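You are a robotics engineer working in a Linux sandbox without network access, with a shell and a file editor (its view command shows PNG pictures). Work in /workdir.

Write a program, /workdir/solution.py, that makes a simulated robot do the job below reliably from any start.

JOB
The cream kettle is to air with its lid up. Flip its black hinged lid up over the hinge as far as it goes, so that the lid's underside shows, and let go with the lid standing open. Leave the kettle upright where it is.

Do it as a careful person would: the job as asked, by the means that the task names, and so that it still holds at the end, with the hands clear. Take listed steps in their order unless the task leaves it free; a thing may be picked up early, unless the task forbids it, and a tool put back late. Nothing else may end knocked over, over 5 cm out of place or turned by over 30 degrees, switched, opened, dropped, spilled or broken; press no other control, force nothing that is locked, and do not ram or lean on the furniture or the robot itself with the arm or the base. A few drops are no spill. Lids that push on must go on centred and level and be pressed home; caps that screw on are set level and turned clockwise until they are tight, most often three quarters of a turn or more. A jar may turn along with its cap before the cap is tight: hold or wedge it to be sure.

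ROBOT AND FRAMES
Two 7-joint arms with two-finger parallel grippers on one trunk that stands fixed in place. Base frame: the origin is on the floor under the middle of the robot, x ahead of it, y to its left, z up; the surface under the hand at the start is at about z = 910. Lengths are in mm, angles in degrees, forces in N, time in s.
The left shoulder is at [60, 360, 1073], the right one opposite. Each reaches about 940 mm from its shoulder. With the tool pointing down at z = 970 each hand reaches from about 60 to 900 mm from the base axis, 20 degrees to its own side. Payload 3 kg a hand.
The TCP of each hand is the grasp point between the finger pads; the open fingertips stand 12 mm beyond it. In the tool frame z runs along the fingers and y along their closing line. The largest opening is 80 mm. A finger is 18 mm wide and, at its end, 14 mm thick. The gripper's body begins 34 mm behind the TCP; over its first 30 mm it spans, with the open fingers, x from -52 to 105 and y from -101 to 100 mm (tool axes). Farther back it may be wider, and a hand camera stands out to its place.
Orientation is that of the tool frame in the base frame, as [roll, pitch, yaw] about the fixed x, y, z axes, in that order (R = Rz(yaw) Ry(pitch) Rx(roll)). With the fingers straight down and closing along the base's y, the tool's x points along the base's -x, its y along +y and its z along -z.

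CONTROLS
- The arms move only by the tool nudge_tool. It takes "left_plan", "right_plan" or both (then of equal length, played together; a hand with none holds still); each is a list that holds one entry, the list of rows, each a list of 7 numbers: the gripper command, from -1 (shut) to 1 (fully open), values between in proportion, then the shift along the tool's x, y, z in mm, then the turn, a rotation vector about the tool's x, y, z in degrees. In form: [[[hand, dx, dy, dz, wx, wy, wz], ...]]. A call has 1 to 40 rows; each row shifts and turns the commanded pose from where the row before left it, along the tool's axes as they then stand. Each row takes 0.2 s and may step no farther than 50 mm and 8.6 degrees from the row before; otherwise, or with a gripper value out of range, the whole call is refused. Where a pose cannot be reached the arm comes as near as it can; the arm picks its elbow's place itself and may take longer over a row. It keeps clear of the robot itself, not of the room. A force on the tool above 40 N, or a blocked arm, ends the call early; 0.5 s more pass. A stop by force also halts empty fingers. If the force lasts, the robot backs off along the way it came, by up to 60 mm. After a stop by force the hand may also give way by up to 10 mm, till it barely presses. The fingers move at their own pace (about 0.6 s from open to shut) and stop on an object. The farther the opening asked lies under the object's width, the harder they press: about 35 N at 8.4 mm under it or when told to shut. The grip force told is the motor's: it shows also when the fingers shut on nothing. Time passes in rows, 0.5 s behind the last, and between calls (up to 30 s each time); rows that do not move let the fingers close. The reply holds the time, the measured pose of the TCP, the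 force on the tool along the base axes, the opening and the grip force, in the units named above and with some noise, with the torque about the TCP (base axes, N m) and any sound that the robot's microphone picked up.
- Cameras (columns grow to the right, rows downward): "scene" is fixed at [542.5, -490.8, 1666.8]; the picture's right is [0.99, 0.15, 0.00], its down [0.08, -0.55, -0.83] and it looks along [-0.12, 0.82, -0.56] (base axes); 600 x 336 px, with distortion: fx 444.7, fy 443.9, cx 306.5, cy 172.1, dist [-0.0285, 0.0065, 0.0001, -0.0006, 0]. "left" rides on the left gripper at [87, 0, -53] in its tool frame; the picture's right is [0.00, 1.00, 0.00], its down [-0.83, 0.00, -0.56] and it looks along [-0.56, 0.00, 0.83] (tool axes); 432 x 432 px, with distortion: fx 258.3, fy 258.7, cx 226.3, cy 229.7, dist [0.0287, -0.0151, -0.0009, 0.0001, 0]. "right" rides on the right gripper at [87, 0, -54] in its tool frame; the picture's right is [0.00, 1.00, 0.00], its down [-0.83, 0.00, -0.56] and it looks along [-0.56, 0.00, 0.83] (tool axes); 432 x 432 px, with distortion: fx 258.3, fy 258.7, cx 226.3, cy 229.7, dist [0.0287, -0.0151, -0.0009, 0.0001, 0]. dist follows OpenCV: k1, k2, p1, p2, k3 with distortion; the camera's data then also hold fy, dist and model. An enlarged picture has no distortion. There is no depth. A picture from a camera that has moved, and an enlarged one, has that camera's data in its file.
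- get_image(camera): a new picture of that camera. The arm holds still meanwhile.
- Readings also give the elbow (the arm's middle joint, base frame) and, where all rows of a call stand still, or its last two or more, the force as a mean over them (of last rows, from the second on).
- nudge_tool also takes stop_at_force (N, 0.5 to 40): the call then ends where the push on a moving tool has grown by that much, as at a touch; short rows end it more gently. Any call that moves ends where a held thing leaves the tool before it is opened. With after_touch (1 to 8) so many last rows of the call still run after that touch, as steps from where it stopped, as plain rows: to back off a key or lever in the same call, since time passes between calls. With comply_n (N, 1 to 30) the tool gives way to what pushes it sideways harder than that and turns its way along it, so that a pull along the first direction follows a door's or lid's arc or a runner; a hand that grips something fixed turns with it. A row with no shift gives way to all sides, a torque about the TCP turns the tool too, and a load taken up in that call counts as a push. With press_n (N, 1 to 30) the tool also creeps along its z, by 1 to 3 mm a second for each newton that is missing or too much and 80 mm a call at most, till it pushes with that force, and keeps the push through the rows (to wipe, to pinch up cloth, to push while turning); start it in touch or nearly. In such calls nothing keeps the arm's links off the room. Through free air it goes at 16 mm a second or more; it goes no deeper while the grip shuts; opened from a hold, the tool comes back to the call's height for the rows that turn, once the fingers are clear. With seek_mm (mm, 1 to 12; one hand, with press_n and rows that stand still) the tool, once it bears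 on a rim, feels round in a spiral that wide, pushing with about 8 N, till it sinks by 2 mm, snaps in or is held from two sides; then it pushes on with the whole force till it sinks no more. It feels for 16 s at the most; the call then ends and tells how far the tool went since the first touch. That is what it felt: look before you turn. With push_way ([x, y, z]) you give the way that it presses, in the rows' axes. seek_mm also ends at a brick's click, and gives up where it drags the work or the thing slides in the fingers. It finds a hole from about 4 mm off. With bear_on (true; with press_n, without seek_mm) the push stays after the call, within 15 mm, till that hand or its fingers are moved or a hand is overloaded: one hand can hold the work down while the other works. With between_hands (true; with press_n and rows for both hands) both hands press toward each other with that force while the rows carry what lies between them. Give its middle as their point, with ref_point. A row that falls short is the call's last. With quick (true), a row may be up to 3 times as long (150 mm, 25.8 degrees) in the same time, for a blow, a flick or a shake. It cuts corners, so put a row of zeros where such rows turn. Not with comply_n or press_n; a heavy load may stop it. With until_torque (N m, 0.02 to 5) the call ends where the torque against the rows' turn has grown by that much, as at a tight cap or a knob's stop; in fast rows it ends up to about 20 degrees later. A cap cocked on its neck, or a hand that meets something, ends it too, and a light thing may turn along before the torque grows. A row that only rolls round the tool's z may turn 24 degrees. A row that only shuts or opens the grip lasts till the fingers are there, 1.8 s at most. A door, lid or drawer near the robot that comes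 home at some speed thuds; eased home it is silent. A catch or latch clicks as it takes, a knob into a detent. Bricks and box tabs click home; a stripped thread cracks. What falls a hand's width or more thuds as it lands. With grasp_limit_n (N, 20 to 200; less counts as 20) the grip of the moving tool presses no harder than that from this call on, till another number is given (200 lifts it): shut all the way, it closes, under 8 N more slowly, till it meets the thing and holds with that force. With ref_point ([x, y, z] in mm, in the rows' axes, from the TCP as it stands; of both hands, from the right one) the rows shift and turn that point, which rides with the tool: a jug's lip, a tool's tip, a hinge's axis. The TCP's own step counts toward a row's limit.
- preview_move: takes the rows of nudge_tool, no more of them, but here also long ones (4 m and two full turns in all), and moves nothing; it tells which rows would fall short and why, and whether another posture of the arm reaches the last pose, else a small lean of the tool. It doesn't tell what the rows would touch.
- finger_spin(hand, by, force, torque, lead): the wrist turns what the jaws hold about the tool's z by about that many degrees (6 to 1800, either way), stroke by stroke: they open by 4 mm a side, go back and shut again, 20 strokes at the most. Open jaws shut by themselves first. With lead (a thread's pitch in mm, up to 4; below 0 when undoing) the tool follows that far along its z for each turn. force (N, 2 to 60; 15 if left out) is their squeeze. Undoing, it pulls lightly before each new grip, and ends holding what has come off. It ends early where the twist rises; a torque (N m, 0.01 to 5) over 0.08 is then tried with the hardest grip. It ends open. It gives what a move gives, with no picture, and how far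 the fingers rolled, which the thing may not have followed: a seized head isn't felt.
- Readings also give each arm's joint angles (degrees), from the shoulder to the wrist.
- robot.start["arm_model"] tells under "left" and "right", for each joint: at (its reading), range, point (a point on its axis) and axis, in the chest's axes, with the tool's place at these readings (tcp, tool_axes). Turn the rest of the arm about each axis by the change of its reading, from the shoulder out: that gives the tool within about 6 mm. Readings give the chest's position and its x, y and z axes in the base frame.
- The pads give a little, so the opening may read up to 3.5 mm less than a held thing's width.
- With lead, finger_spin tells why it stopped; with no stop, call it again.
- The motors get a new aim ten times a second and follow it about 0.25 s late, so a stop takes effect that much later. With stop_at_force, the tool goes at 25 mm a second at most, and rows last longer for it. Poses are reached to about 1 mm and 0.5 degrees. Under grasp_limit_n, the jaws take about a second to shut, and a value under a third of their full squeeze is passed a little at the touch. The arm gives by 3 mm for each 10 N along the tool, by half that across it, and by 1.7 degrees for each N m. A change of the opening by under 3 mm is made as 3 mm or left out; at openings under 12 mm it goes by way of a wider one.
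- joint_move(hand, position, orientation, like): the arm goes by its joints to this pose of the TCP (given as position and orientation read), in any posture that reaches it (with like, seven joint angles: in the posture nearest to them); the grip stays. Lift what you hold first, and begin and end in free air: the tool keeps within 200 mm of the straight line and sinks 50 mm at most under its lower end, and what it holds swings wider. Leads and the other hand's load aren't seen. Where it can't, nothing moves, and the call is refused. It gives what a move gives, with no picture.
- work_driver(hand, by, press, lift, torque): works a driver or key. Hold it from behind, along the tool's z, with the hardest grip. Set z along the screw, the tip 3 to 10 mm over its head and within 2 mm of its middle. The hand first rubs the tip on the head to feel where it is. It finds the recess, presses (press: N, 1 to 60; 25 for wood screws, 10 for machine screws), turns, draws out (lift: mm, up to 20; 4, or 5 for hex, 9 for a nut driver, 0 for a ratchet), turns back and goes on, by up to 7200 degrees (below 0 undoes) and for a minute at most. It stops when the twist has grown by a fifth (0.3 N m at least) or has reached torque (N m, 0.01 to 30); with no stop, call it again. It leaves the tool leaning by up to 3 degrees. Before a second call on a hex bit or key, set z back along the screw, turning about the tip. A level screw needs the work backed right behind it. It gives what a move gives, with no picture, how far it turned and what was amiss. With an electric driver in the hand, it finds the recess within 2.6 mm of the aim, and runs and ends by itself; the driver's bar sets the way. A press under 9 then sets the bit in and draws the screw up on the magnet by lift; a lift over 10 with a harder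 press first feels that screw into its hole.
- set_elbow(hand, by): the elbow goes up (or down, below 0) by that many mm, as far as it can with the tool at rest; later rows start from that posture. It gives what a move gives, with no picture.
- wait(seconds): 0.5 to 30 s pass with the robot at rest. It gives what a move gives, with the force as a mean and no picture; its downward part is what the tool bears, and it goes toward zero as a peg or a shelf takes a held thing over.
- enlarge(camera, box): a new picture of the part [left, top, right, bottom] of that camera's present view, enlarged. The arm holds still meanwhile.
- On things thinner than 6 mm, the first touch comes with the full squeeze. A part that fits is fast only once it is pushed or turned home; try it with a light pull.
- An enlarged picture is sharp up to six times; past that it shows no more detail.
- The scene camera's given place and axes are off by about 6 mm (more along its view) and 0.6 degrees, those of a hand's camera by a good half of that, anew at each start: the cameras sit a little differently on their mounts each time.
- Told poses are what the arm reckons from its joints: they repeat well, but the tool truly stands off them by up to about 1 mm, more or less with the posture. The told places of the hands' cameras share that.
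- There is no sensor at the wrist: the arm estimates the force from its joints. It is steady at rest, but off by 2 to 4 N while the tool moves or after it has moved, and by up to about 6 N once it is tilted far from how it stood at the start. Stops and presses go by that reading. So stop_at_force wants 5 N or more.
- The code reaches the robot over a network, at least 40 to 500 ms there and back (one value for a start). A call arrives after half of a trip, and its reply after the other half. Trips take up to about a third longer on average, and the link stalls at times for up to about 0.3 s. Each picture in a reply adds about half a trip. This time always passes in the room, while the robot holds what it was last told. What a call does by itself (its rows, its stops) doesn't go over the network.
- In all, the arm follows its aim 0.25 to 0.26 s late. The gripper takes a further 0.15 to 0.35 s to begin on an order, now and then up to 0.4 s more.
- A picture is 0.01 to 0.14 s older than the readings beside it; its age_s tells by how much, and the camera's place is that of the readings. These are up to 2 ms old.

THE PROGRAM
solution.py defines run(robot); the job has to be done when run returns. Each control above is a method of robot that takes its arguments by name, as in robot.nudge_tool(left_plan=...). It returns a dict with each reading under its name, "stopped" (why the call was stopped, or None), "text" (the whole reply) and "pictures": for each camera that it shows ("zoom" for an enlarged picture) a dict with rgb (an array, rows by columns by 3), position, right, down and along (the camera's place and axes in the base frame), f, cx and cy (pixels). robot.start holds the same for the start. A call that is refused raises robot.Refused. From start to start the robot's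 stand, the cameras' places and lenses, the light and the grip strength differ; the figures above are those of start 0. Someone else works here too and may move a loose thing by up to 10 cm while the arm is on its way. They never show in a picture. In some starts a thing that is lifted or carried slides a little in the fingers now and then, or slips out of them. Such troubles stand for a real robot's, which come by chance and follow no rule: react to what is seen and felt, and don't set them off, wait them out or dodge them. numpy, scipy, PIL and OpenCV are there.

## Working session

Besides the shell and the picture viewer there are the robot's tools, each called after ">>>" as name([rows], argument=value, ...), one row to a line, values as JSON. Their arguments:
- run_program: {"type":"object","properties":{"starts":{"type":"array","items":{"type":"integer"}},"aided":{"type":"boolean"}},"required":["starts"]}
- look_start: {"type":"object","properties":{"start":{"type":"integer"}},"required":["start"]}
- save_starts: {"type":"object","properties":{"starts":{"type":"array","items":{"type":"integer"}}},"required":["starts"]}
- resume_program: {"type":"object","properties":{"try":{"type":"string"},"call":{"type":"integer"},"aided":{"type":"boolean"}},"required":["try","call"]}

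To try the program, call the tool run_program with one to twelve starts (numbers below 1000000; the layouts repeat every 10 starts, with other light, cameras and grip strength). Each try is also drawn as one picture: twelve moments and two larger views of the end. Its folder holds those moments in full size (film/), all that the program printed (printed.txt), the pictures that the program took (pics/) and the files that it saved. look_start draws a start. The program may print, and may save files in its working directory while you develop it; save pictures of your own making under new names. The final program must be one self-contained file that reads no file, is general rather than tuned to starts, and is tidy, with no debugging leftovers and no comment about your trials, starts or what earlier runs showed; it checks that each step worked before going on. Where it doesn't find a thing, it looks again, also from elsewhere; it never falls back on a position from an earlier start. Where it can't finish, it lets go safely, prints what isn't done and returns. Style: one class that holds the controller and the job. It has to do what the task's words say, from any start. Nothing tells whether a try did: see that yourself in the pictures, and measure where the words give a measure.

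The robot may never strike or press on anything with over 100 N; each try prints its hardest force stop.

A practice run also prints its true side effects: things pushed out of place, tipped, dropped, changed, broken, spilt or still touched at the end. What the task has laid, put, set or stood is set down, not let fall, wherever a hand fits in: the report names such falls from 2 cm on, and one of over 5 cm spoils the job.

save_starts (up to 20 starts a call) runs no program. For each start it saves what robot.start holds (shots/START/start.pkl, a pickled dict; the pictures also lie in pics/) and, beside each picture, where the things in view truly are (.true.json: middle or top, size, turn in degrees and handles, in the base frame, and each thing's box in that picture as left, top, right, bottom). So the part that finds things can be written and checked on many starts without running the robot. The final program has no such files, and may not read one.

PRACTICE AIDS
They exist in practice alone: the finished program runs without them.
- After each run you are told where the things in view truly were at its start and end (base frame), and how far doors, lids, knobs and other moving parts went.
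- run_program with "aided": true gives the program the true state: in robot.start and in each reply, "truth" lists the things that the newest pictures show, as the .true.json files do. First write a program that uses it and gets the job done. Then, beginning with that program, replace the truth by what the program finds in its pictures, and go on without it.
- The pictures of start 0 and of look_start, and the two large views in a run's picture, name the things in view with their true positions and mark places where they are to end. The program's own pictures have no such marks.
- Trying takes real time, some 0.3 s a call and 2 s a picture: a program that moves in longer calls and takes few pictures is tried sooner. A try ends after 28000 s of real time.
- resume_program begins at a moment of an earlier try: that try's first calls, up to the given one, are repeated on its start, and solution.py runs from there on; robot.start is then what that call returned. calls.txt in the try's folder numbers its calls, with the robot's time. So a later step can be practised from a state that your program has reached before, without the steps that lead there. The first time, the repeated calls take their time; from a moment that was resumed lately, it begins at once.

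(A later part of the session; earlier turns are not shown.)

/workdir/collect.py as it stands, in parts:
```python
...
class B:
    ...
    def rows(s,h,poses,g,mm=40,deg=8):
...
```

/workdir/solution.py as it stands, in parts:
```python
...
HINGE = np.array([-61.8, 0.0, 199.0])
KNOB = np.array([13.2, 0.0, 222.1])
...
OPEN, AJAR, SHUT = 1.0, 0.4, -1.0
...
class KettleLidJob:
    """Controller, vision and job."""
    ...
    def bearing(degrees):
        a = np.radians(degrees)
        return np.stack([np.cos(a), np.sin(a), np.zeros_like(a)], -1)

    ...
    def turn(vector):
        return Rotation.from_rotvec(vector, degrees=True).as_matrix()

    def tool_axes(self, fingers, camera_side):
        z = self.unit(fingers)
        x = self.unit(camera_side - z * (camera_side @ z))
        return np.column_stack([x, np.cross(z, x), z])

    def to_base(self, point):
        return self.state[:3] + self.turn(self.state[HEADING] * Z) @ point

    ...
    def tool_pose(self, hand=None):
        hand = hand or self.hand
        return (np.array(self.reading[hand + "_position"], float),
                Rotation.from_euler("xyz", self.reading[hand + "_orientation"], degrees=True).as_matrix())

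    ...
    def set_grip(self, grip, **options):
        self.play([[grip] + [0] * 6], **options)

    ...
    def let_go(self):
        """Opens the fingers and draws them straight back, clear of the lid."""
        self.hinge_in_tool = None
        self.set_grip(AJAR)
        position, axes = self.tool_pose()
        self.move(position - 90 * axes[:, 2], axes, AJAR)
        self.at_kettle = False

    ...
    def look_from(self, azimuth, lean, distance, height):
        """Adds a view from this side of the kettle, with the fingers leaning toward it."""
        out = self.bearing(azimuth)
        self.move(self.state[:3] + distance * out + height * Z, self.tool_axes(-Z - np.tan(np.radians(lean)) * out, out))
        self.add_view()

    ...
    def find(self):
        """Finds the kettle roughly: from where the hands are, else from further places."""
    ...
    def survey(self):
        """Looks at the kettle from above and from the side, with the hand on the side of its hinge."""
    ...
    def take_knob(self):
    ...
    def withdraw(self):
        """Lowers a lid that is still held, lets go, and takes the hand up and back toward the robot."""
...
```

```bash
cd /workdir; ls; cat sol_v2.py
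```

```text
calib.py
collect.py
data.py
dbg_tail.py
fault_tail.py
lib.py
model.py
mont.py
ov.py
ov0.png
ov1.png
ov2.png
ov3.png
pics
runs
shape.json
shots
sol_v1.py
sol_v2.py
solution.py
start0
t1.py
t2.py
t3.py
v.png
"""Flips the kettle's hinged lid up by its knob and leaves it standing open.

An edge model of the kettle is fitted to pictures that one hand takes from several sides. The fit
gives the kettle's place and heading, and how that hand's camera truly sits on its mount. The hand
then pinches the knob, turns about the hinge up to the lid's stop, lets go and looks at the result.
"""
from types import SimpleNamespace

import cv2
import numpy as np
from scipy.ndimage import map_coordinates
from scipy.optimize import least_squares
from scipy.spatial.transform import Rotation

X, Y, Z = np.eye(3)

# The kettle's own frame (mm): origin under the middle of its body, x toward the spout, z up.
HINGE = np.array([-61.8, 0.0, 199.0])
KNOB = np.array([13.2, 0.0, 222.1])
KNOB_WIDTH = 23.5
BODY_RADIUS, BODY_TAPER, BODY_HEIGHT = 81.7, 0.112, 200.0
LID_STOP = 82.0
FOOT_LEVEL = 910.0 + 16.0  # counter and power base; only a first guess for the fit

# A state holds the kettle's x, y, z and heading, the lid's angle, then the shift and the turn of
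# the camera on its mount. SPREAD is how far each is expected to lie from its first guess.
HEADING, LID, MOUNT = 3, 4, slice(5, 11)
SPREAD = np.array([50, 50, 8, 20, 1, 3, 3, 7, 0.35, 0.35, 0.35])

MIN_SUPPORT = 0.33  # share of the model's edges that a picture has to show
MAX_MISFIT = 1.5    # mm; more between the pictures means that the kettle was moved
LID_TOLERANCE = 4   # degrees within which the lid counts as shut, or as at its stop
OPEN, AJAR, SHUT = 1.0, 0.4, -1.0
GRIP_FORCE = 20
ATTEMPTS = 6
SIDE = {"left": 1, "right": -1}


class KettleLidJob:
    """Controller, vision and job."""

    def __init__(self, robot):
        self.robot = robot
        self.reading = robot.start
        self.hand = "right"
        self.state = None
        self.views = []
        self.at_kettle = False
        self.hinge_in_tool = None  # point and axis, while the knob is held
        self.rings, self.marks = self.build_model()

    # ---------------------------------------------------------------- geometry

    @staticmethod
    def unit(v):
        return v / np.linalg.norm(v, axis=-1, keepdims=True)

    @staticmethod
    def bearing(degrees):
        a = np.radians(degrees)
        return np.stack([np.cos(a), np.sin(a), np.zeros_like(a)], -1)

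    @staticmethod
    def turn(vector):
        return Rotation.from_rotvec(vector, degrees=True).as_matrix()

    def tool_axes(self, fingers, camera_side):
        z = self.unit(fingers)
        x = self.unit(camera_side - z * (camera_side @ z))
        return np.column_stack([x, np.cross(z, x), z])

    def to_base(self, point):
        return self.state[:3] + self.turn(self.state[HEADING] * Z) @ point

    # ---------------------------------------------------------------- the kettle's model

    def build_model(self):
        """Returns two tables of edges.

        Rings are cross-sections of round parts, seen as outlines: centre, axis, radius, slope,
        +1 if darker than the background (else -1), 1 if on the lid.
        Marks are edges fixed on a surface: point, normal, way to the brighter side, 1 if on the lid.
        """
        def table(*columns):
            return np.column_stack([np.broadcast_to(c, (len(columns[0]), 3)) if i < 2 or np.ndim(c) == 2
                                    else np.broadcast_to(c, len(columns[0])) for i, c in enumerate(columns)])

        def tube(start, end, count, radius, on_lid):
            return table(np.linspace(start, end, count), self.unit(np.subtract(end, start)), radius, 0, 1, on_lid)

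        def on_body(azimuth, height, brighter):
            out, height = self.bearing(azimuth), np.reshape(height, (-1, 1))
            points = out * (BODY_RADIUS - BODY_TAPER * height) + height * Z
            return table(points, out + BODY_TAPER * Z, brighter[None], 0)

        wall = np.arange(20.0, 165, 5)
        rim = np.radians(np.arange(-60, 85, 8))
        rings = [
            table(np.outer(wall, Z), Z, BODY_RADIUS - BODY_TAPER * wall, BODY_TAPER, -1, 0),
            table(KNOB + np.outer(4.7 * np.sin(rim), Z), Z, 7.1 + 4.7 * np.cos(rim), np.tan(rim), 1, 1),
            tube([-127.0, 0, 75], [-121.8, 0, 155], 14, 11.3, 0),   # handle: grip, upper and lower arm
            tube([-75.0, 0, 179.2], [-103.0, 0, 180.1], 5, 11.3, 0),
            tube([-85.0, 0, 38.1], [-103.0, 0, 42.8], 5, 11.3, 0),
        ]
        foot = self.bearing(np.arange(0.0, 360, 4))
        neck = self.bearing(np.arange(60.0, 301, 4))
        lid = self.bearing(np.arange(52.0, 309, 4))
        along, across = np.linspace(40, 138, 16), np.linspace(72, 84, 5)
        marks = [
            table(78.8 * foot + 16.6 * Z, foot + BODY_TAPER * Z, Z[None], 0),
            table(59.2 * neck + 192.8 * Z, neck + BODY_TAPER * Z, -Z[None], 0),
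            on_body(67.9, along, self.bearing(67.9 - 90)),          # the water gauge's four sides
            on_body(87.8, along, self.bearing(87.8 + 90)),
            on_body(across, 34.7, -Z),
            on_body(across, 144.9, Z),
        ]
        for face in (Z, -Z):                                        # the lid's round and straight edges
            marks += [table(59.3 * lid + [-1.0, 0, 198.6], face, lid, 1),
                      table(np.linspace([42.5, -32, 198.4], [42.5, 32, 198.4], 17), face, X[None], 1)]
        return np.vstack(rings), np.vstack(marks)

    def model_edges(self, eye, lid_angle):
        """The edges that show from eye: points, normals toward the brighter side, and if on the lid."""
        lid_turn = self.turn(-lid_angle * Y)

        def swing(v, on_lid, about=0.0):
            return np.where(on_lid > 0, (v - about) @ lid_turn.T + about, v)

        centre, axis, radius, slope, sign, ring_on_lid = np.split(self.rings, [3, 6, 7, 8, 9], 1)
        centre, axis = swing(centre, ring_on_lid, HINGE), swing(axis, ring_on_lid)
        height = ((eye - centre) * axis).sum(1, keepdims=True)
        toward = eye - centre - height * axis
        cos = (radius - slope * height) / np.linalg.norm(toward, axis=1, keepdims=True)
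        sideways = np.sqrt(np.maximum(1 - cos ** 2, 0)) * np.cross(axis, self.unit(toward))
        parts = []
        for out in (cos * self.unit(toward) + sideways, cos * self.unit(toward) - sideways):
            parts.append((centre + radius * out, sign * (out + slope * axis), ring_on_lid[:, 0], abs(cos[:, 0]) < 1))

        point, normal, brighter, on_lid = np.split(self.marks, [3, 6, 9], 1)
        point, normal, brighter = swing(point, on_lid, HINGE), swing(normal, on_lid), swing(brighter, on_lid)
        sight = self.unit(eye - point)
        parts.append((point, np.cross(sight, np.cross(brighter, normal)), on_lid[:, 0], (sight * normal).sum(1) > 0.15))

        point, normal, on_lid, shows = (np.concatenate(p) for p in zip(*parts))
        ray = point[:, None] + self.unit(eye - point)[:, None] * np.arange(6.0, 200, 8)[:, None]
        in_body = np.hypot(ray[..., 0], ray[..., 1]) < BODY_RADIUS - 3 - BODY_TAPER * ray[..., 2]
        shows &= ~(in_body & (ray[..., 2] < BODY_HEIGHT)).any(1)
        return point[shows], normal[shows], on_lid[shows] > 0

    # ---------------------------------------------------------------- vision

    @staticmethod
    def make_view(picture):
        lens = np.array([[picture["f"], 0, picture["cx"]],
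                         [0, picture.get("fy", picture["f"]), picture["cy"]], [0, 0, 1.0]])
        grey = np.asarray(picture["rgb"], np.float32).mean(2)
        grey = cv2.undistort(grey, lens, np.array(picture.get("dist", [0, 0, 0, 0]), float))
        return SimpleNamespace(
            grey=cv2.GaussianBlur(grey, (0, 0), 0.7), focal=lens.diagonal()[:2], centre=lens[:2, 2],
            position=np.array(picture["position"], float),
            axes=np.column_stack([picture["right"], picture["down"], picture["along"]]))

    def take_view(self, hand=None):
        hand = hand or self.hand
        return self.make_view(self.robot.get_image(camera=hand)["pictures"][hand])

    def camera(self, view, state):
        """The camera's place and axes in the kettle's frame."""
        back, mount = self.turn(-state[HEADING] * Z), state[MOUNT]
        return back @ (view.position + view.axes @ mount[:3] - state[:3]), back @ view.axes @ self.turn(mount[3:])

    def project(self, view, state, points):
        eye, axes = self.camera(view, state)
        local = (points - eye) @ axes
        return local[..., :2] / np.maximum(local[..., 2:], 1.0) * view.focal + view.centre

    @staticmethod
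    def in_picture(view, pixels, margin):
        return ((pixels > margin) & (pixels < np.array(view.grey.shape[::-1]) - 1 - margin)).all(-1)

    def match(self, view, state, reach):
        """Seeks each model edge in the picture, up to reach pixels to either side of its place."""
        eye, axes = self.camera(view, state)
        points, normals, on_lid = self.model_edges(eye, state[LID])
        pixels = self.project(view, state, points)
        keep = self.in_picture(view, pixels, reach + 5)
        points, pixels, normals = points[keep], pixels[keep], self.unit((normals[keep] @ axes)[:, :2])

        steps = np.arange(-reach - 1, reach + 1.1, 0.5)
        line = pixels[:, None] + normals[:, None] * steps[:, None]
        tangent = (normals[:, ::-1] * [1, -1])[:, None]
        profile = np.mean([map_coordinates(view.grey, (line + k * tangent).T[::-1], order=1).T
                           for k in (-1.5, 0, 1.5)], 0)
        rise = profile[:, 2:] - profile[:, :-2]
        before, at, after, steps = rise[:, :-2], rise[:, 1:-1], rise[:, 2:], steps[2:-2]
        contrast = np.where((at > before) & (at >= after), at / (profile[:, 2:-2] + 15), 0)
        best = (np.minimum(contrast, 0.35) * np.exp(-0.5 * (steps / reach) ** 2)).argmax(1)
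        before, at, after, contrast = (a[np.arange(len(best)), best] for a in (before, at, after, contrast))
        offset = steps[best] + 0.25 * np.clip((before - after) / np.minimum(before - 2 * at + after, -1e-6), -2, 2)
        weight = np.where(contrast > 0.08, np.minimum(contrast / 0.25, 1), 0)
        return SimpleNamespace(points=points, pixels=pixels + normals * offset[:, None], normals=normals,
                               weight=weight, on_lid=on_lid[keep], hit=weight * (abs(offset) < reach / 2))

    def edge_errors(self, view, state):
        edges = view.edges
        return ((self.project(view, state, edges.points) - edges.pixels) * edges.normals).sum(1)

    def solve(self, views, state, tolerance):
        """The state that lays the model best on the edges matched in these views."""
        guess = state.copy()
        guess[2], guess[MOUNT] = FOOT_LEVEL, 0

        def errors(s):
            e = np.concatenate([self.edge_errors(v, s) * v.edges.weight for v in views]) / tolerance
            softened = np.sign(e) * np.sqrt(np.log1p(e ** 2)) * tolerance
            return np.concatenate([softened / 1.5, (s - guess) / SPREAD])

        return least_squares(errors, state, x_scale=SPREAD, max_nfev=15).x

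    def fit(self, view, state):
        """Draws the model onto one picture; returns the state and the share of its edges that show."""
        for reach in (16, 12, 8, 5, 3, 2, 2):
            view.edges = self.match(view, state, reach)
            if len(view.edges.hit) < 60:
                return state, 0.0
            state = self.solve([view], state, reach / 4)
        return state, view.edges.hit.mean()

    def best_angle(self, view, state, index, angles, reach):
        """The state with that heading or lid angle which the picture bears out best."""
        states = np.tile(state, (len(angles), 1))
        states[:, index] = angles
        return max(states, key=lambda s: (self.match(view, s, reach).hit - 0.3).sum())

    def candidates(self, view):
        """Places on the counter where a light body stands between a dark foot and a dark top."""
        places = np.stack(np.meshgrid(np.arange(250.0, 900, 8), np.arange(-700.0, 700, 8), FOOT_LEVEL), -1).reshape(-1, 3)
        facing = np.degrees(np.arctan2(*(view.position - places).T[1::-1]))[:, None]
        shade = np.log(cv2.GaussianBlur(view.grey, (0, 0), 1.5) + 10)

        def sample(azimuths, circles):
            out = self.bearing(facing + azimuths)
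            points = np.hstack([places[:, None] + radius * out + height * Z for radius, height in circles])
            pixels = self.project(view, np.zeros(len(SPREAD)), points)
            return map_coordinates(shade, pixels.T[::-1], order=1).T, self.in_picture(view, pixels, 3).mean(1)

        body, body_seen = sample(np.linspace(-60, 60, 7), [(BODY_RADIUS - BODY_TAPER * h, h) for h in range(35, 180, 35)])
        top, top_seen = sample(np.arange(0, 360, 36), [(22, BODY_HEIGHT), (46, BODY_HEIGHT)])
        foot, foot_seen = sample(np.linspace(-80, 80, 9), [(88, 0), (100, -10)])
        score = body.mean(1) - (top.mean(1) + foot.mean(1)) / 2 - (top.std(1) + foot.std(1)) / 2
        score[np.min([body_seen, top_seen, foot_seen], 0) < 0.8] = 0
        for _ in range(4):
            if score.max() <= 0:
                return
            place = places[score.argmax()]
            score[np.linalg.norm(places - place, axis=1) < 40] = 0
            yield place

    def search(self, view):
        """Seeks the kettle anywhere in a picture; returns its state or None."""
        for place in self.candidates(view):
            state = np.concatenate([place, np.zeros(len(SPREAD) - 3)])
            for reach in (8, 4):
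                state = self.best_angle(view, state, HEADING, np.arange(-180, 180, 5), reach)
                state, _ = self.fit(view, state)
                state = self.best_angle(view, state, LID, [0, LID_STOP], reach)
            state, support = self.fit(view, state)
            if support > MIN_SUPPORT:
                return state
        return None

    def misfit(self, view, state):
        """How far, in mm, the edges of a view lie from the model in this state."""
        edges = view.edges
        distance = np.linalg.norm(edges.points - self.camera(view, state)[0], axis=1)
        return np.percentile(abs(self.edge_errors(view, state) * distance / view.focal[0])[edges.hit > 0], 75)

    def add_view(self):
        """Refines the state with a new picture, which has to agree with the earlier ones."""
        view = self.take_view()
        if self.fit(view, self.state)[1] < MIN_SUPPORT:
            raise RuntimeError("the kettle isn't seen where it stood")
        views = self.views + [view]
        state = self.solve(views, self.solve(views, self.state, 5.0), 0.7)
        if max(self.misfit(v, state) for v in views) > MAX_MISFIT:
            raise RuntimeError("the pictures disagree on where the kettle stands")
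        self.views, self.state = views, state

    def lid_angle(self, view, state):
        """The lid's angle in this picture of a kettle in this state; None if the lid isn't made out."""
        state = self.best_angle(view, state, LID, np.arange(0.0, 96), 3)
        edges = self.match(view, state, 3)
        hits = edges.hit[edges.on_lid]
        return state[LID] if len(hits) > 20 and hits.mean() > 0.25 else None

    def lid_stands_open(self):
        view = self.take_view()
        expected = self.state.copy()
        expected[LID] = LID_STOP
        state, support = self.fit(view, expected)
        angle = self.lid_angle(view, state) if support > MIN_SUPPORT else None
        return angle is not None and angle > LID_STOP - LID_TOLERANCE

    # ---------------------------------------------------------------- motion

    def tool_pose(self, hand=None):
        hand = hand or self.hand
        return (np.array(self.reading[hand + "_position"], float),
                Rotation.from_euler("xyz", self.reading[hand + "_orientation"], degrees=True).as_matrix())

    def rows_through(self, poses, grip, hand=None):
        """Rows that lead the tool in straight lines through these poses and let it settle."""
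        position, axes = self.tool_pose(hand)
        rows = []
        for goal, goal_axes in poses:
            shift, twist = goal - position, Rotation.from_matrix(axes.T @ goal_axes).as_rotvec(degrees=True)
            count = int(max(np.linalg.norm(shift) / 30, np.linalg.norm(twist) / 7)) + 1
            for _ in range(count):
                rows.append([grip, *(axes.T @ shift / count).tolist(), *(twist / count).tolist()])
                axes = axes @ self.turn(twist / count)
            position = goal
        return rows + [[grip] + [0] * 6]

    def play(self, rows, hand=None, **options):
        for first in range(0, len(rows), 40):
            self.reading = self.robot.nudge_tool(**{(hand or self.hand) + "_plan": [rows[first:first + 40]]}, **options)
            if self.reading["stopped"]:
                raise RuntimeError(f"the arm was stopped: {self.reading['stopped']}")

    def move(self, position, axes, grip=OPEN, hand=None, **options):
        self.play(self.rows_through([(position, axes)], grip, hand), hand, **options)
        reached, reached_axes = self.tool_pose(hand)
        if np.linalg.norm(reached - position) > 5 or Rotation.from_matrix(reached_axes.T @ axes).magnitude() > 0.05:
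            raise RuntimeError("the arm fell short of its pose")

    def set_grip(self, grip, **options):
        self.play([[grip] + [0] * 6], **options)

    def holds_knob(self):
        return abs(self.reading[self.hand + "_width"] - KNOB_WIDTH) < 5 and self.reading[self.hand + "_finger_force"] > 8

    def tilt(self):
        """How far the fingers lean from straight down, which a held lid follows."""
        return np.degrees(np.arccos(np.clip(-self.tool_pose()[1][2, 2], -1, 1)))

    def swing(self, by):
        """Turns the hand about the lid's hinge; positive opens."""
        point, axis = self.hinge_in_tool
        count = int(abs(by) / 3) + 1
        rows = [[SHUT, 0, 0, 0, *(axis * by / count).tolist()]] * count + [[SHUT] + [0] * 6]
        self.play(rows, ref_point=point.tolist(), stop_at_force=25)

    def let_go(self):
        """Opens the fingers and draws them straight back, clear of the lid."""
        self.hinge_in_tool = None
        self.set_grip(AJAR)
        position, axes = self.tool_pose()
        self.move(position - 90 * axes[:, 2], axes, AJAR)
        self.at_kettle = False

    # ---------------------------------------------------------------- the job

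    def lookout(self, place):
        """A pose on the robot's side of a place, above even a raised lid, that has it in view."""
        return np.array([min(place[0] - 100, 520), place[1], place[2] + 360]), self.tool_axes(-Z, -X)

    def look_from(self, azimuth, lean, distance, height):
        """Adds a view from this side of the kettle, with the fingers leaning toward it."""
        out = self.bearing(azimuth)
        self.move(self.state[:3] + distance * out + height * Z, self.tool_axes(-Z - np.tan(np.radians(lean)) * out, out))
        self.add_view()

    def park(self, hand, place):
        """Takes a hand out to its own side, away from the work at this place."""
        if SIDE[hand] * (self.tool_pose(hand)[0][1] - place[1]) < 320:
            self.move(np.array([380, place[1] + SIDE[hand] * 330, FOOT_LEVEL + 430]), self.tool_axes(-Z, -X), hand=hand)

    def find(self):
        """Finds the kettle roughly: from where the hands are, else from further places."""
        for spot in (None, (400, 150), (330, 350), (500, 250)):
            found = []
            for hand in sorted(SIDE, key=lambda h: SIDE[h] * self.tool_pose(h)[0][1]):
                if spot:
                    self.move(np.array([spot[0], SIDE[hand] * spot[1], FOOT_LEVEL + 430]), self.tool_axes(-Z, -X), hand=hand)
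                view = self.take_view(hand)
                state = self.search(view)
                if state is not None:
                    found.append((view.edges.hit.sum(), state))
            if found:
                self.state = max(found, key=lambda f: f[0])[1]
                return
        raise RuntimeError("the kettle isn't found")

    def survey(self):
        """Looks at the kettle from above and from the side, with the hand on the side of its hinge."""
        self.find()
        self.hand, other = ("right", "left") if self.bearing(self.state[HEADING])[1] >= 0 else ("left", "right")
        self.park(other, self.state[:3])
        self.move(*self.lookout(self.state[:3]))
        view = self.take_view()
        state = self.search(view)
        if state is None or SIDE[self.hand] * self.bearing(state[HEADING])[1] > 0.3:
            raise RuntimeError("a closer look doesn't show the kettle as it was found")
        self.state, self.views = state, [view]
        self.look_from(180, 45, 175, 270)
        angle = self.lid_angle(self.views[-1], self.state)
        if angle is None or abs(angle - self.state[LID]) > LID_TOLERANCE:
            raise RuntimeError("the lid isn't seen clearly as shut or as open")

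    def knob_pose(self, above=0.0):
        """Over the knob, closing along the hinge; the camera on the spout's side swings up and clear."""
        return self.to_base(KNOB + (above + 0.5) * Z), self.tool_axes(-Z, self.bearing(self.state[HEADING]))

    def take_knob(self):
        if self.bearing(self.state[HEADING])[0] < -0.65:
            raise RuntimeError("the hinge faces the wall, where the hand has no room to follow the lid")
        self.look_from(180 + 50 * SIDE[self.hand], 25, 110, 300)
        self.move(*self.knob_pose(100))
        self.add_view()
        self.at_kettle = True
        self.move(*self.knob_pose(40), AJAR)
        self.add_view()
        self.move(*self.knob_pose(), AJAR, stop_at_force=10)
        self.add_view()
        if np.linalg.norm(self.tool_pose()[0] - self.knob_pose()[0]) > 1.5:
            self.move(*self.knob_pose(), AJAR, stop_at_force=10)
        self.set_grip(SHUT, grasp_limit_n=GRIP_FORCE)
        if not self.holds_knob():
            self.play([[SHUT] + [0] * 6] * 4)
        if not self.holds_knob():
            raise RuntimeError("the fingers didn't close on the knob")
        position, axes = self.tool_pose()
        self.hinge_in_tool = axes.T @ (self.to_base(HINGE) - position), axes.T @ self.bearing(self.state[HEADING] - 90)

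    def raise_lid(self):
        """Swings the lid to its stop, and makes up for what the knob has slid in the fingers."""
        self.swing(LID_STOP)
        for _ in range(2):
            if not self.holds_knob():
                raise RuntimeError("the knob slipped out of the fingers")
            angle = self.lid_angle(self.take_view(), self.state)
            if angle is None or angle > LID_STOP - 2.5:
                return
            self.swing(min(LID_STOP - angle, 5))

    def withdraw(self):
        """Lowers a lid that is still held, lets go, and takes the hand up and back toward the robot."""
        if self.hinge_in_tool is not None and self.holds_knob() and self.tilt() < LID_STOP - LID_TOLERANCE:
            try:
                self.swing(2 - self.tilt())
            except RuntimeError as trouble:
                print(f"The lid couldn't be lowered: {trouble}.")
        if self.at_kettle:
            self.let_go()
        if self.state is not None:
            position, _ = self.tool_pose()
            self.move(*self.lookout([min(position[0] + 100, self.state[0] - 40), position[1], FOOT_LEVEL]))

    def attempt(self):
        self.survey()
        if self.state[LID] < LID_STOP / 2:
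            self.take_knob()
            self.raise_lid()
            self.let_go()
            self.reading = self.robot.wait(seconds=1)
            if not self.lid_stands_open():
                raise RuntimeError("the lid isn't seen standing open")

    def run(self):
        for _ in range(ATTEMPTS):
            done = False
            try:
                self.attempt()
                done = True
            except (RuntimeError, self.robot.Refused) as trouble:
                print(f"Setback: {trouble}.")
            try:
                self.withdraw()
            except (RuntimeError, self.robot.Refused) as trouble:
                print(f"Setback while withdrawing: {trouble}.")
                done = False
            if done:
                print("Done: the kettle's lid stands open at its stop and the hands are clear.")
                return
        print("Not done: the kettle's lid wasn't seen standing open.")


def run(robot):
    KettleLidJob(robot).run()
```

```bash
cd /workdir; cat fault_tail.py; ls tries 2>/dev/null | tail -20; ls -d */ 
```

```text
class Fault(KettleLidJob):
    mode=None; used=0
    def raise_lid(s):
        if s.mode=='slip' and not s.used:
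            s.used=1; s.swing(40); s.set_grip(AJAR); s.robot.wait(seconds=1); s.set_grip(SHUT); s.swing(42); s.swing=lambda by:None
            try: super().raise_lid()
            finally: del s.swing
        elif s.mode=='stop' and not s.used:
            s.used=1; s.swing(50); raise RuntimeError('injected stop')
        elif s.mode=='short' and not s.used:
            s.used=1; real=s.swing; calls=[]
            def sw(by): calls.append(by); real(by-9 if len(calls)==1 else by)
            s.swing=sw; super().raise_lid(); del s.swing; print('swings',calls)
        else: super().raise_lid()
    def lid_stands_open(s):
        if s.mode=='check' and not s.used: s.used=1; return False
        return super().lid_stands_open()
    def search(s,v):
        if s.mode=='find' and s.used<6: s.used+=1; return None
        return super().search(v)
def twist(robot,ang):
    j=KettleLidJob(robot); j.survey(); j.take_knob(); j.set_grip(SHUT,grasp_limit_n=200)
    p,A=j.tool_pose(); ref=A.T@(j.to_base(KNOB*Z)-p); ax=A.T@Z; n=int(abs(ang)/4)+1
    j.play([[SHUT,0,0,0,*(ax*ang/n).tolist()]]*n,ref_point=ref.tolist()); j.let_go(); j.withdraw()
    print('twisted',[(t['centre'],t['yaw']) for t in robot.get_image(camera='right')['truth'] if t['name']=='kettle'])
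    return j.reading
def run(robot):
    key=round(robot.start['left_position'][0]*10)
    mode={4999:'slip',4611:'stop',4729:'check',4492:'find',4935:'short',5488:30,3730:-30,5362:-150,4496:-80}[key]; print('MODE',mode)
    j=Fault(robot); j.mode=mode
    if not isinstance(mode,str): j.reading=twist(robot,mode)
    j.run(); print(j.hand,np.round(j.state,1).tolist())
pics/
runs/
shots/
start0/
```

```bash
cd /workdir; ls runs | tail -15; ls runs/010* | head -30; for d in runs/010*6* ; do echo $d; done
```

```text
009_start29
009_start30
009_start31
009_start32
009_start33
009_start34
010_start0
010_start1
010_start2
010_start3
010_start4
010_start5
010_start6
010_start7
010_start8
runs/010_start0:
calls.txt
film
film.png
pics
printed.txt
solution.py

runs/010_start1:
calls.txt
film
film.png
pics
printed.txt
solution.py

runs/010_start2:
calls.txt
film
film.png
pics
printed.txt
solution.py

runs/010_start3:
calls.txt
film
film.png
pics
printed.txt
runs/010_start6
```

```bash
cd /workdir; cat runs/010_start6/printed.txt; cut -c1-400 runs/010_start6/calls.txt | tail -12; cat runs/010_start5/printed.txt; python3 -c "
import pickle
s=pickle.load(open('shots/0/start.pkl','rb'))
print(s.keys())
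for j in s['arm_model']['right']['joints'] if 'joints' in s['arm_model']['right'] else s['arm_model']['right']: print(j)
print(s['arm_model'])
"
```

```text
MODE -30
Traceback (most recent call last):
  File "solution.py", line 521, in run
    if not isinstance(mode,str): j.reading=twist(robot,mode)
                                           ~~~~~^^^^^^^^^^^^
  File "solution.py", line 514, in twist
    j.play([[SHUT,0,0,0,*(ax*ang/n).tolist()]]*n,ref_point=ref.tolist()); j.let_go(); j.withdraw()
                                                                          ~~~~~~~~^^
  File "solution.py", line 358, in let_go
    self.move(position - 90 * axes[:, 2], axes, AJAR)
    ~~~~~~~~~^^^^^^^^^^^^^^^^^^^^^^^^^^^^^^^^^^^^^^^^
  File "solution.py", line 334, in move
    raise RuntimeError("the arm fell short of its pose")
RuntimeError: the arm fell short of its pose
9 21.2 s get_image
10 24.1 s nudge_tool
11 24.4 s get_image
12 26.5 s nudge_tool
13 26.8 s get_image
14 29.9 s nudge_tool
15 30.2 s get_image
16 33.2 s nudge_tool
17 34.7 s nudge_tool
18 36.7 s nudge_tool
19 39.0 s nudge_tool
20 40.0 s nudge_tool
MODE 30
twisted [([586.0, -60.0, 1024.0], -85.0)]
Done: the kettle's lid stands open at its stop and the hands are clear.
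right [583.5, -29.6, 926.4, 95.4, 0.0, -1.3, -1.5, -6.7, 0.1, -0.4, -0.1]
dict_keys(['stopped', 'text', 't', 'left_position', 'left_orientation', 'left_wrist_force', 'left_wrist_torque', 'left_width', 'left_finger_force', 'left_joint angles', 'left_elbow', 'right_position', 'right_orientation', 'right_wrist_force', 'right_wrist_torque', 'right_width', 'right_finger_force', 'right_joint angles', 'right_elbow', 'chest position', 'chest axes', 'pictures', 'arm_model'])
at
range
point
axis
slides
tcp
tool_axes
{'left': {'at': [9.47, -9.13, 5.48, 80.63, 0.93, 108.54, 15.06], 'range': [[-164.0, 164.0], [-99.0, 99.0], [-164.0, 164.0], [6.0, 174.0], [-164.0, 164.0], [-33.0, 179.0], [-209.0, 119.0]], 'point': [[60.0, 360.0, 0.0], [60.0, 360.0, 0.0], [10.6, 368.2, 312.0], [89.2, 347.1, 325.0], [415.3, 257.4, 524.8], [415.3, 257.4, 524.8], [500.0, 234.3, 417.7]], 'axis': [[0.0, 0.0, -1.0], [0.1645, 0.9864, 0.0], [0.1564, -0.0261, -0.9873], [0.2568, 0.9663, 0.0152], [-0.9155, 0.2483, -0.3165], [0.2618, 0.9651, -0.0002], [0.0015, -0.0002, 1.0]], 'slides': [False, False, False, False, False, False, False], 'tcp': [499.9, 234.4, 317.7], 'tool_axes': [[-1.0, 0.002, 0.0015], [0.002, 1.0, 0.0002], [-0.0015, 0.0002, -1.0]]}, 'right': {'at': [17.81, -12.95, 8.66, 91.47, 1.97, 101.34, 26.63], 'range': [[-164.0, 164.0], [-99.0, 99.0], [-164.0, 164.0], [6.0, 174.0], [-164.0, 164.0], [-33.0, 179.0], [-209.0, 119.0]], 'point': [[60.0, -360.0, 0.0], [60.0, -360.0, 0.0], [-7.4, -381.7, 308.0], [64.5, -345.5, 326.2], [385.3, -181.4, 482.5], [385.3, -181.4, 482.5], [463.9, -142.0, 375.5]], 'axis': [[0.0, 0.0, 1.0], [-0.3059, 0.9521, 0.0], [-0.2133, -0.0685, 0.9746], [-0.4421, 0.8963, -0.0337], [0.8764, 0.4397, 0.1964], [-0.4484, 0.8938, 0.0], [-0.0003, -0.0001, -1.0]], 'slides': [False, False, False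, False, False, False, False], 'tcp': [463.9, -142.0, 275.5], 'tool_axes': [[-1.0, -0.0002, 0.0003], [-0.0002, 1.0, -0.0001], [-0.0003, -0.0001, -1.0]]}}
```

```bash
cd /workdir; cat > diag_tail.py <<'EOF'

class Diag(KettleLidJob):
    def play(s, rows, hand=None, **o):
        try: super().play(rows,hand,**o)
        finally:
            h=hand or s.hand
            print(h,len(rows),'pos',s.reading[h+'_position'],'ori',s.reading[h+'_orientation'],'J',s.reading[h+'_joint angles'],'T',s.reading[h+'_wrist_torque'],'w',s.reading[h+'_width'])
            t=s.reading['text']; print('   ',t[:t.find('left_position')][:500].replace('\n',' | '))
def run(robot):
    j=Diag(robot); j.survey(); j.take_knob(); j.set_grip(SHUT,grasp_limit_n=200)
    ang=-30
    p,A=j.tool_pose(); ref=A.T@(j.to_base(KNOB*Z)-p); ax=A.T@Z; n=int(abs(ang)/4)+1
    j.play([[SHUT,0,0,0,*(ax*ang/n).tolist()]]*n,ref_point=ref.tolist())
    try: j.let_go()
    except RuntimeError as e: print('ERR',e)
    print(j.reading['text'])
    j.at_kettle=False
    try: j.withdraw()
    except RuntimeError as e: print('ERR',e)
EOF
cat sol_v2.py diag_tail.py > solution.py
```

```text
(no output)
```

>>> run_program(starts=[6], aided=true)

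```text
start 6: the program ran to its end; ended at 42 s after 21 calls; force stops 0; side effects: kettle lid was not taken as far as it goes; picture: runs/011_start6/film.png
truly, at the start (base frame, mm): kettle lid middle [589.0, 65.0, 1125.0], turned to -0.0 degrees (shut 0.0, open 82.0)
truly, at the end (base frame, mm): kettle lid middle [593.0, 62.0, 1125.0], turned to -0.0 degrees (shut 0.0, open 82.0); kettle middle [590.0, 34.0, 1024.0], turned -96.0 degrees; kettle switch middle [491.0, 20.0, 948.0], turned to 0.0 degrees (shut 0.0, open 14.0); kettle base middle [588.0, 68.0, 921.0], turned -90.0 degrees; tea infuser middle [488.0, -180.0, 965.0], turned 90.0 degrees; dial middle [348.0, -200.0, 958.0], turned to 0.0 degrees (shut 0.0, open 355.0)
truly, parts that move: kettle lid turns from 0 (shut) to 82 (open) degrees: -0 at the start, -0 to -0 on the way, -0 at the end; kettle switch turns from 0 (shut) to 14 (open) degrees: 0 at the start, 0 to 0 on the way, 0 at the end; dial turns from 0 (shut) to 355 (open) degrees: 0 at the start, 0 to 0 on the way, 0 at the end
 T [-0.13, -0.12, 0.09] w 80.0
    t: 14.6 | 
right 9 pos [518.2, 150.2, 1224.2] ori [-179.5, 25.2, 130.2] J [46.2, 36.1, 19.1, 46.3, -35.8, 106.9, 104.4] T [-0.19, -0.01, 0.07] w 80.0
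    t: 18.4 | 
right 8 pos [588.8, 82.3, 1248.2] ori [179.8, -0.3, 89.9] J [64.3, 42.4, -56.8, 42.1, 36.4, 107.2, 118.5] T [-0.04, 0.16, -0.09] w 80.0
    t: 21.8 | 
right 4 pos [587.6, 81.8, 1189.0] ori [-179.8, 0.0, 89.5] J [75.3, 38.2, -59.3, 62.6, 32.3, 94.9, 115.9] T [0.06, -0.04, -0.03] w 56.0
    t: 24.1 | 
right 3 pos [588.8, 81.4, 1148.0] ori [-179.8, 0.0, 89.5] J [79.3, 38.6, -61.3, 70.5, 33.2, 88.9, 114.1] T [0.07, -0.01, -0.09] w 56.0
    t: 27.6 | 
right 1 pos [588.4, 81.3, 1148.0] ori [-179.9, 0.0, 89.5] J [79.5, 38.6, -61.3, 70.7, 33.2, 88.8, 114.1] T [0.09, 0.08, 0.0] w 23.2
    t: 30.9 | 
right 1 pos [588.4, 81.3, 1148.0] ori [-179.9, 0.0, 89.5] J [79.5, 38.6, -61.3, 70.7, 33.2, 88.8, 114.1] T [0.08, 0.09, 0.0] w 22.9
    t: 32.4 | 
right 8 pos [593.7, 79.1, 1149.0] ori [179.9, 0.0, 72.2] J [80.9, 74.6, -110.9, 66.3, 83.4, 114.9, 118.1] T [-0.06, 0.0, 0.12] w 22.9
    t: 34.4 | 
right 1 pos [593.8, 79.0, 1149.0] ori [179.9, -0.1, 72.2] J [80.9, 74.6, -110.8, 66.3, 83.3, 114.8, 118.1] T [-0.02, -0.03, -0.11] w 55.7
    t: 36.2 | 
right 5 pos [592.6, 80.4, 1154.7] ori [179.9, 0.0, 71.7] J [78.2, 79.1, -118.2, 65.2, 91.5, 119.9, 118.9] T [0.07, 0.04, -0.23] w 55.7
    t: 37.2 | 
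ERR the arm fell short of its pose
t: 37.2
left_position: [380.2, 400.0, 1355.6]
left_orientation: [-180.0, 0.0, 180.0]
left_wrist_force: [0.1, -0.8, 0.4]
left_wrist_torque: [0.07, -0.16, 0.15]
left_width: 80.0
left_finger_force: 0.0
left_joint angles: [15.8, -36.3, -13.0, 108.9, -8.0, 106.5, 3.0]
left_elbow: [-53.1, 410.7, 1375.1]
right_position: [592.6, 80.4, 1154.7]
right_orientation: [179.9, 0.0, 71.7]
right_wrist_force: [0.5, -0.2, 0.7]
right_wrist_torque: [0.07, 0.04, -0.23]
right_width: 55.7
right_finger_force: 0.0
right_joint angles: [78.2, 79.1, -118.2, 65.2, 91.5, 119.9, 118.9]
right_elbow: [193.0, -77.9, 1171.1]
right hand out of reach, approached as far as the arm can: row 1 (row 1: joint 7 at its end (1 is at the shoulder); short by 15.0 mm and 0.0 degrees)
right joints allow a turn about the tool's z of: [0.0, -330.0]
chest position: [0.1, -0.1, 1073.0]
chest axes: [[1.0, 0.0, -0.0001], [0.0, 1.0, 0.0], [0.0001, 0.0, 1.0]]
right 17 pos [448.1, 79.3, 1286.8] ori [179.8, 0.1, -179.9] J [92.7, 71.3, -129.9, 71.0, 82.0, 132.6, 11.8] T [-0.21, 0.12, -0.1] w 79.8
    t: 41.4 |
```

```bash
cd /workdir; cat > diag_tail.py <<'EOF'

def run(robot):
    j=KettleLidJob(robot); j.survey(); j.look_from(130,25,110,300)
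    s0=j.state.copy(); first=True
    for dx,dy,dh in [(0,0,0),(70,70,0),(100,0,0),(0,100,0),(-100,0,0),(0,-200,0),(0,0,-20),(0,0,-35),(0,0,25)]:
        for off in (0,20,35):
            j.state=s0.copy(); j.state[:2]+=[dx,dy]; j.state[3]+=dh
            A=j.tool_axes(-Z,j.bearing(j.state[3]+off)); p=j.to_base(KNOB); h=j.to_base(HINGE); ax=j.bearing(j.state[3]-90)
            poses=[(p+100*Z,A),(p,A)]
            for a in np.linspace(0,82,7)[1:]:
                R=j.turn(ax*a); poses.append((h+R@(p-h),R@A))
            poses.append((poses[-1][0]-90*poses[-1][1][:,2],poses[-1][1]))
            P,B=j.tool_pose(); rows=[]
            for g,G in poses:
                rows.append([1,*(B.T@(g-P)).tolist(),*Rotation.from_matrix(B.T@G).as_rotvec(degrees=True).tolist()]); P,B=g,G
            r=robot.preview_move(right_plan=[rows])
            if first: print(r); first=False
            print((dx,dy,dh),off,r['text'][:260].replace('\n',' | '))
EOF
cat sol_v2.py diag_tail.py > solution.py
```

```text
(no output)
```

>>> run_program(starts=[6], aided=true)

```text
start 6: the program ran to its end; ended at 31 s after 36 calls; force stops 0; side effects: kettle lid was not taken as far as it goes; picture: runs/012_start6/film.png
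truly, at the start (base frame, mm): kettle lid middle [589.0, 65.0, 1125.0], turned to -0.0 degrees (shut 0.0, open 82.0)
truly, at the end (base frame, mm): kettle lid middle [589.0, 65.0, 1125.0], turned to -0.0 degrees (shut 0.0, open 82.0); kettle middle [588.0, 37.0, 1024.0], turned -90.0 degrees; kettle switch middle [491.0, 13.0, 948.0], turned to 0.0 degrees (shut 0.0, open 14.0); kettle base middle [588.0, 68.0, 921.0], turned -90.0 degrees; tea infuser middle [488.0, -180.0, 965.0], turned 90.0 degrees
truly, parts that move: kettle lid turns from 0 (shut) to 82 (open) degrees: -0 at the start, -0 to -0 on the way, -0 at the end; kettle switch turns from 0 (shut) to 14 (open) degrees: 0 at the start, 0 to 0 on the way, 0 at the end; dial turns from 0 (shut) to 355 (open) degrees: 0 at the start, 0 to 0 on the way, 0 at the end
 row 1, 2, 3 (row 1: the arm is stretched; short by 125.0 mm and 41.0 degrees; another posture of the arm reaches the last pose)
(70, 70, 0) 20 right hand would fall short: row 1, 2, 3 (row 1: the arm is stretched; short by 122.0 mm and 27.0 degrees; another posture of the arm reaches the last pose)
(70, 70, 0) 35 right hand would fall short: row 1, 2, 3 (row 1: the arm is stretched; short by 119.0 mm and 21.0 degrees; another posture of the arm reaches the last pose)
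(100, 0, 0) 0 right hand would fall short: row 1, 2, 3 (row 1: the arm is stretched; short by 151.0 mm and 39.0 degrees; another posture of the arm reaches the last pose)
(100, 0, 0) 20 right hand would fall short: row 1, 2 (row 1: the arm is stretched; short by 139.0 mm and 24.0 degrees; another posture of the arm reaches the last pose)
(100, 0, 0) 35 right hand would fall short: row 1, 2 (row 1: the arm is stretched; short by 136.0 mm and 19.0 degrees; another posture of the arm reaches the last pose)
(0, 100, 0) 0 right hand would fall short: row 1, 2 (row 1: the arm is stretched; short by 69.0 mm and 41.0 degrees; another posture of the arm reaches the last pose)
(0, 100, 0) 20 right hand would fall short: row 1, 2 (row 1: the arm is stretched; short by 67.0 mm and 26.0 degrees; another posture of the arm reaches the last pose)
(0, 100, 0) 35 right hand would fall short: row 1, 2 (row 1: the arm is stretched; short by 64.0 mm and 20.0 degrees; another posture of the arm reaches the last pose)
(-100, 0, 0) 0 every row is in reach
(-100, 0, 0) 20 every row is in reach
(-100, 0, 0) 35 every row is in reach
(0, -200, 0) 0 every row is in reach
(0, -200, 0) 20 every row is in reach
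(0, -200, 0) 35 every row is in reach
(0, 0, -20) 0 right hand would fall short: row 1, 2 (row 1: joint 7 at its end (1 is at the shoulder); short by 31.0 mm and 19.0 degrees; another posture of the arm reaches the last pose)
(0, 0, -20) 20 every row is in reach
(0, 0, -20) 35 every row is in reach
(0, 0, -35) 0 right hand would fall short: row 1, 2, 3, 4, 5 (row 1: joint 7 at its end (1 is at the shoulder); short by 64.0 mm and 48.0 degrees; another posture of the arm reaches the last pose)
(0, 0, -35) 20 right hand would fall short: row 1 (row 1: joint 7 at its end (1 is at the shoulder); short by 20.0 mm and 12.0 degrees; another posture of the arm reaches the last pose)
(0, 0, -35) 35 every row is in reach
(0, 0, 25) 0 every row is in reach
(0, 0, 25) 20 every row is in reach
(0, 0, 25) 35 every row is in reach
```

```bash
cd /workdir; cat runs/012_start6/printed.txt | cut -c1-700
```

```text
{'stopped': None, 'text': 'every row is in reach', 'every row is in reach': '', 'truth': [{'name': 'kettle lid', 'centre': [589.0, 65.0, 1125.0], 'handles': [[588.0, 81.0, 1148.0]], 'moves': 'turns', 'axis': [1.0, 0.0, 0.0], 'pivot': [588.0, 6.0, 1125.0], 'now': -0.0, 'shut_open': [0.0, 82.0]}, {'name': 'kettle', 'centre': [588.0, 37.0, 1024.0], 'size': [219.0, 156.0, 196.0], 'yaw': -90.0, 'tilt': 0, 'foot_top_z': [926.0, 1122.0], 'handles': [[588.0, -57.0, 1039.0]]}, {'name': 'kettle switch', 'centre': [491.0, 13.0, 948.0], 'handles': [[487.0, 10.0, 952.0]], 'moves': 'turns', 'axis': [0.5, -0.87, 0.0], 'pivot': [525.0, 32.0, 948.0], 'now': 0.0, 'shut_open': [0.0, 14.0]}, {'name': 'kettle ba
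(0, 0, 0) 0 every row is in reach
(0, 0, 0) 20 every row is in reach
(0, 0, 0) 35 every row is in reach
(70, 70, 0) 0 right hand would fall short: row 1, 2, 3 (row 1: the arm is stretched; short by 125.0 mm and 41.0 degrees; another posture of the arm reaches the last pose)
(70, 70, 0) 20 right hand would fall short: row 1, 2, 3 (row 1: the arm is stretched; short by 122.0 mm and 27.0 degrees; another posture of the arm reaches the last pose)
(70, 70, 0) 35 right hand would fall short: row 1, 2, 3 (row 1: the arm is stretched; short by 119.0 mm and 21.0 degrees; another posture of the arm reaches the last pose)
(100, 0, 0) 0 right hand would fall short: row 1, 2, 3 (row 1: the arm is stretched; short by 151.0 mm and 39.0 degrees; another posture of the arm reaches the last pose)
(100, 0, 0) 20 right hand would fall short: row 1, 2 (row 1: the arm is stretched; short by 139.0 mm and 24.0 degrees; another posture of the arm reaches the last pose)
(100, 0, 0) 35 right hand would fall short: row 1, 2 (row 1: the arm is stretched; short by 136.0 mm and 19.0 degrees; another posture of the arm reaches the last pose)
(0, 100, 0) 0 right hand would fall short: row 1, 2 (row 1: the arm is stretched; short by 69.0 mm and 41.0 degrees; another posture of the arm reaches the last pose)
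(0, 100, 0) 20 right hand would fall short: row 1, 2 (row 1: the arm is stretched; short by 67.0 mm and 26.0 degrees; another posture of the arm reaches the last pose)
(0, 100, 0) 35 right hand would fall short: row 1, 2 (row 1: the arm is stretched; short by 64.0 mm and 20.0 degrees; another posture of the arm reaches the last pose)
(-100, 0, 0) 0 every row is in reach
(-100, 0, 0) 20 every row is in reach
(-100, 0, 0) 35 every row is in reach
(0, -200, 0) 0 every row is in reach
(0, -200, 0) 20 every row is in reach
(0, -200, 0) 35 every row is in reach
(0, 0, -20) 0 right hand would fall short: row 1, 2 (row 1: joint 7 at its end (1 is at the shoulder); short by 31.0 mm and 19.0 degrees; another posture of the arm reaches the last pose)
(0, 0, -20) 20 every row is in reach
(0, 0, -20) 35 every row is in reach
(0, 0, -35) 0 right hand would fall short: row 1, 2, 3, 4, 5 (row 1: joint 7 at its end (1 is at the shoulder); short by 64.0 mm and 48.0 degrees; another posture of the arm reaches the last pose)
(0, 0, -35) 20 right hand would fall short: row 1 (row 1: joint 7 at its end (1 is at the shoulder); short by 20.0 mm and 12.0 degrees; another posture of the arm reaches the last pose)
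(0, 0, -35) 35 every row is in reach
(0, 0, 25) 0 every row is in reach
(0, 0, 25) 20 every row is in reach
(0, 0, 25) 35 every row is in reach
```

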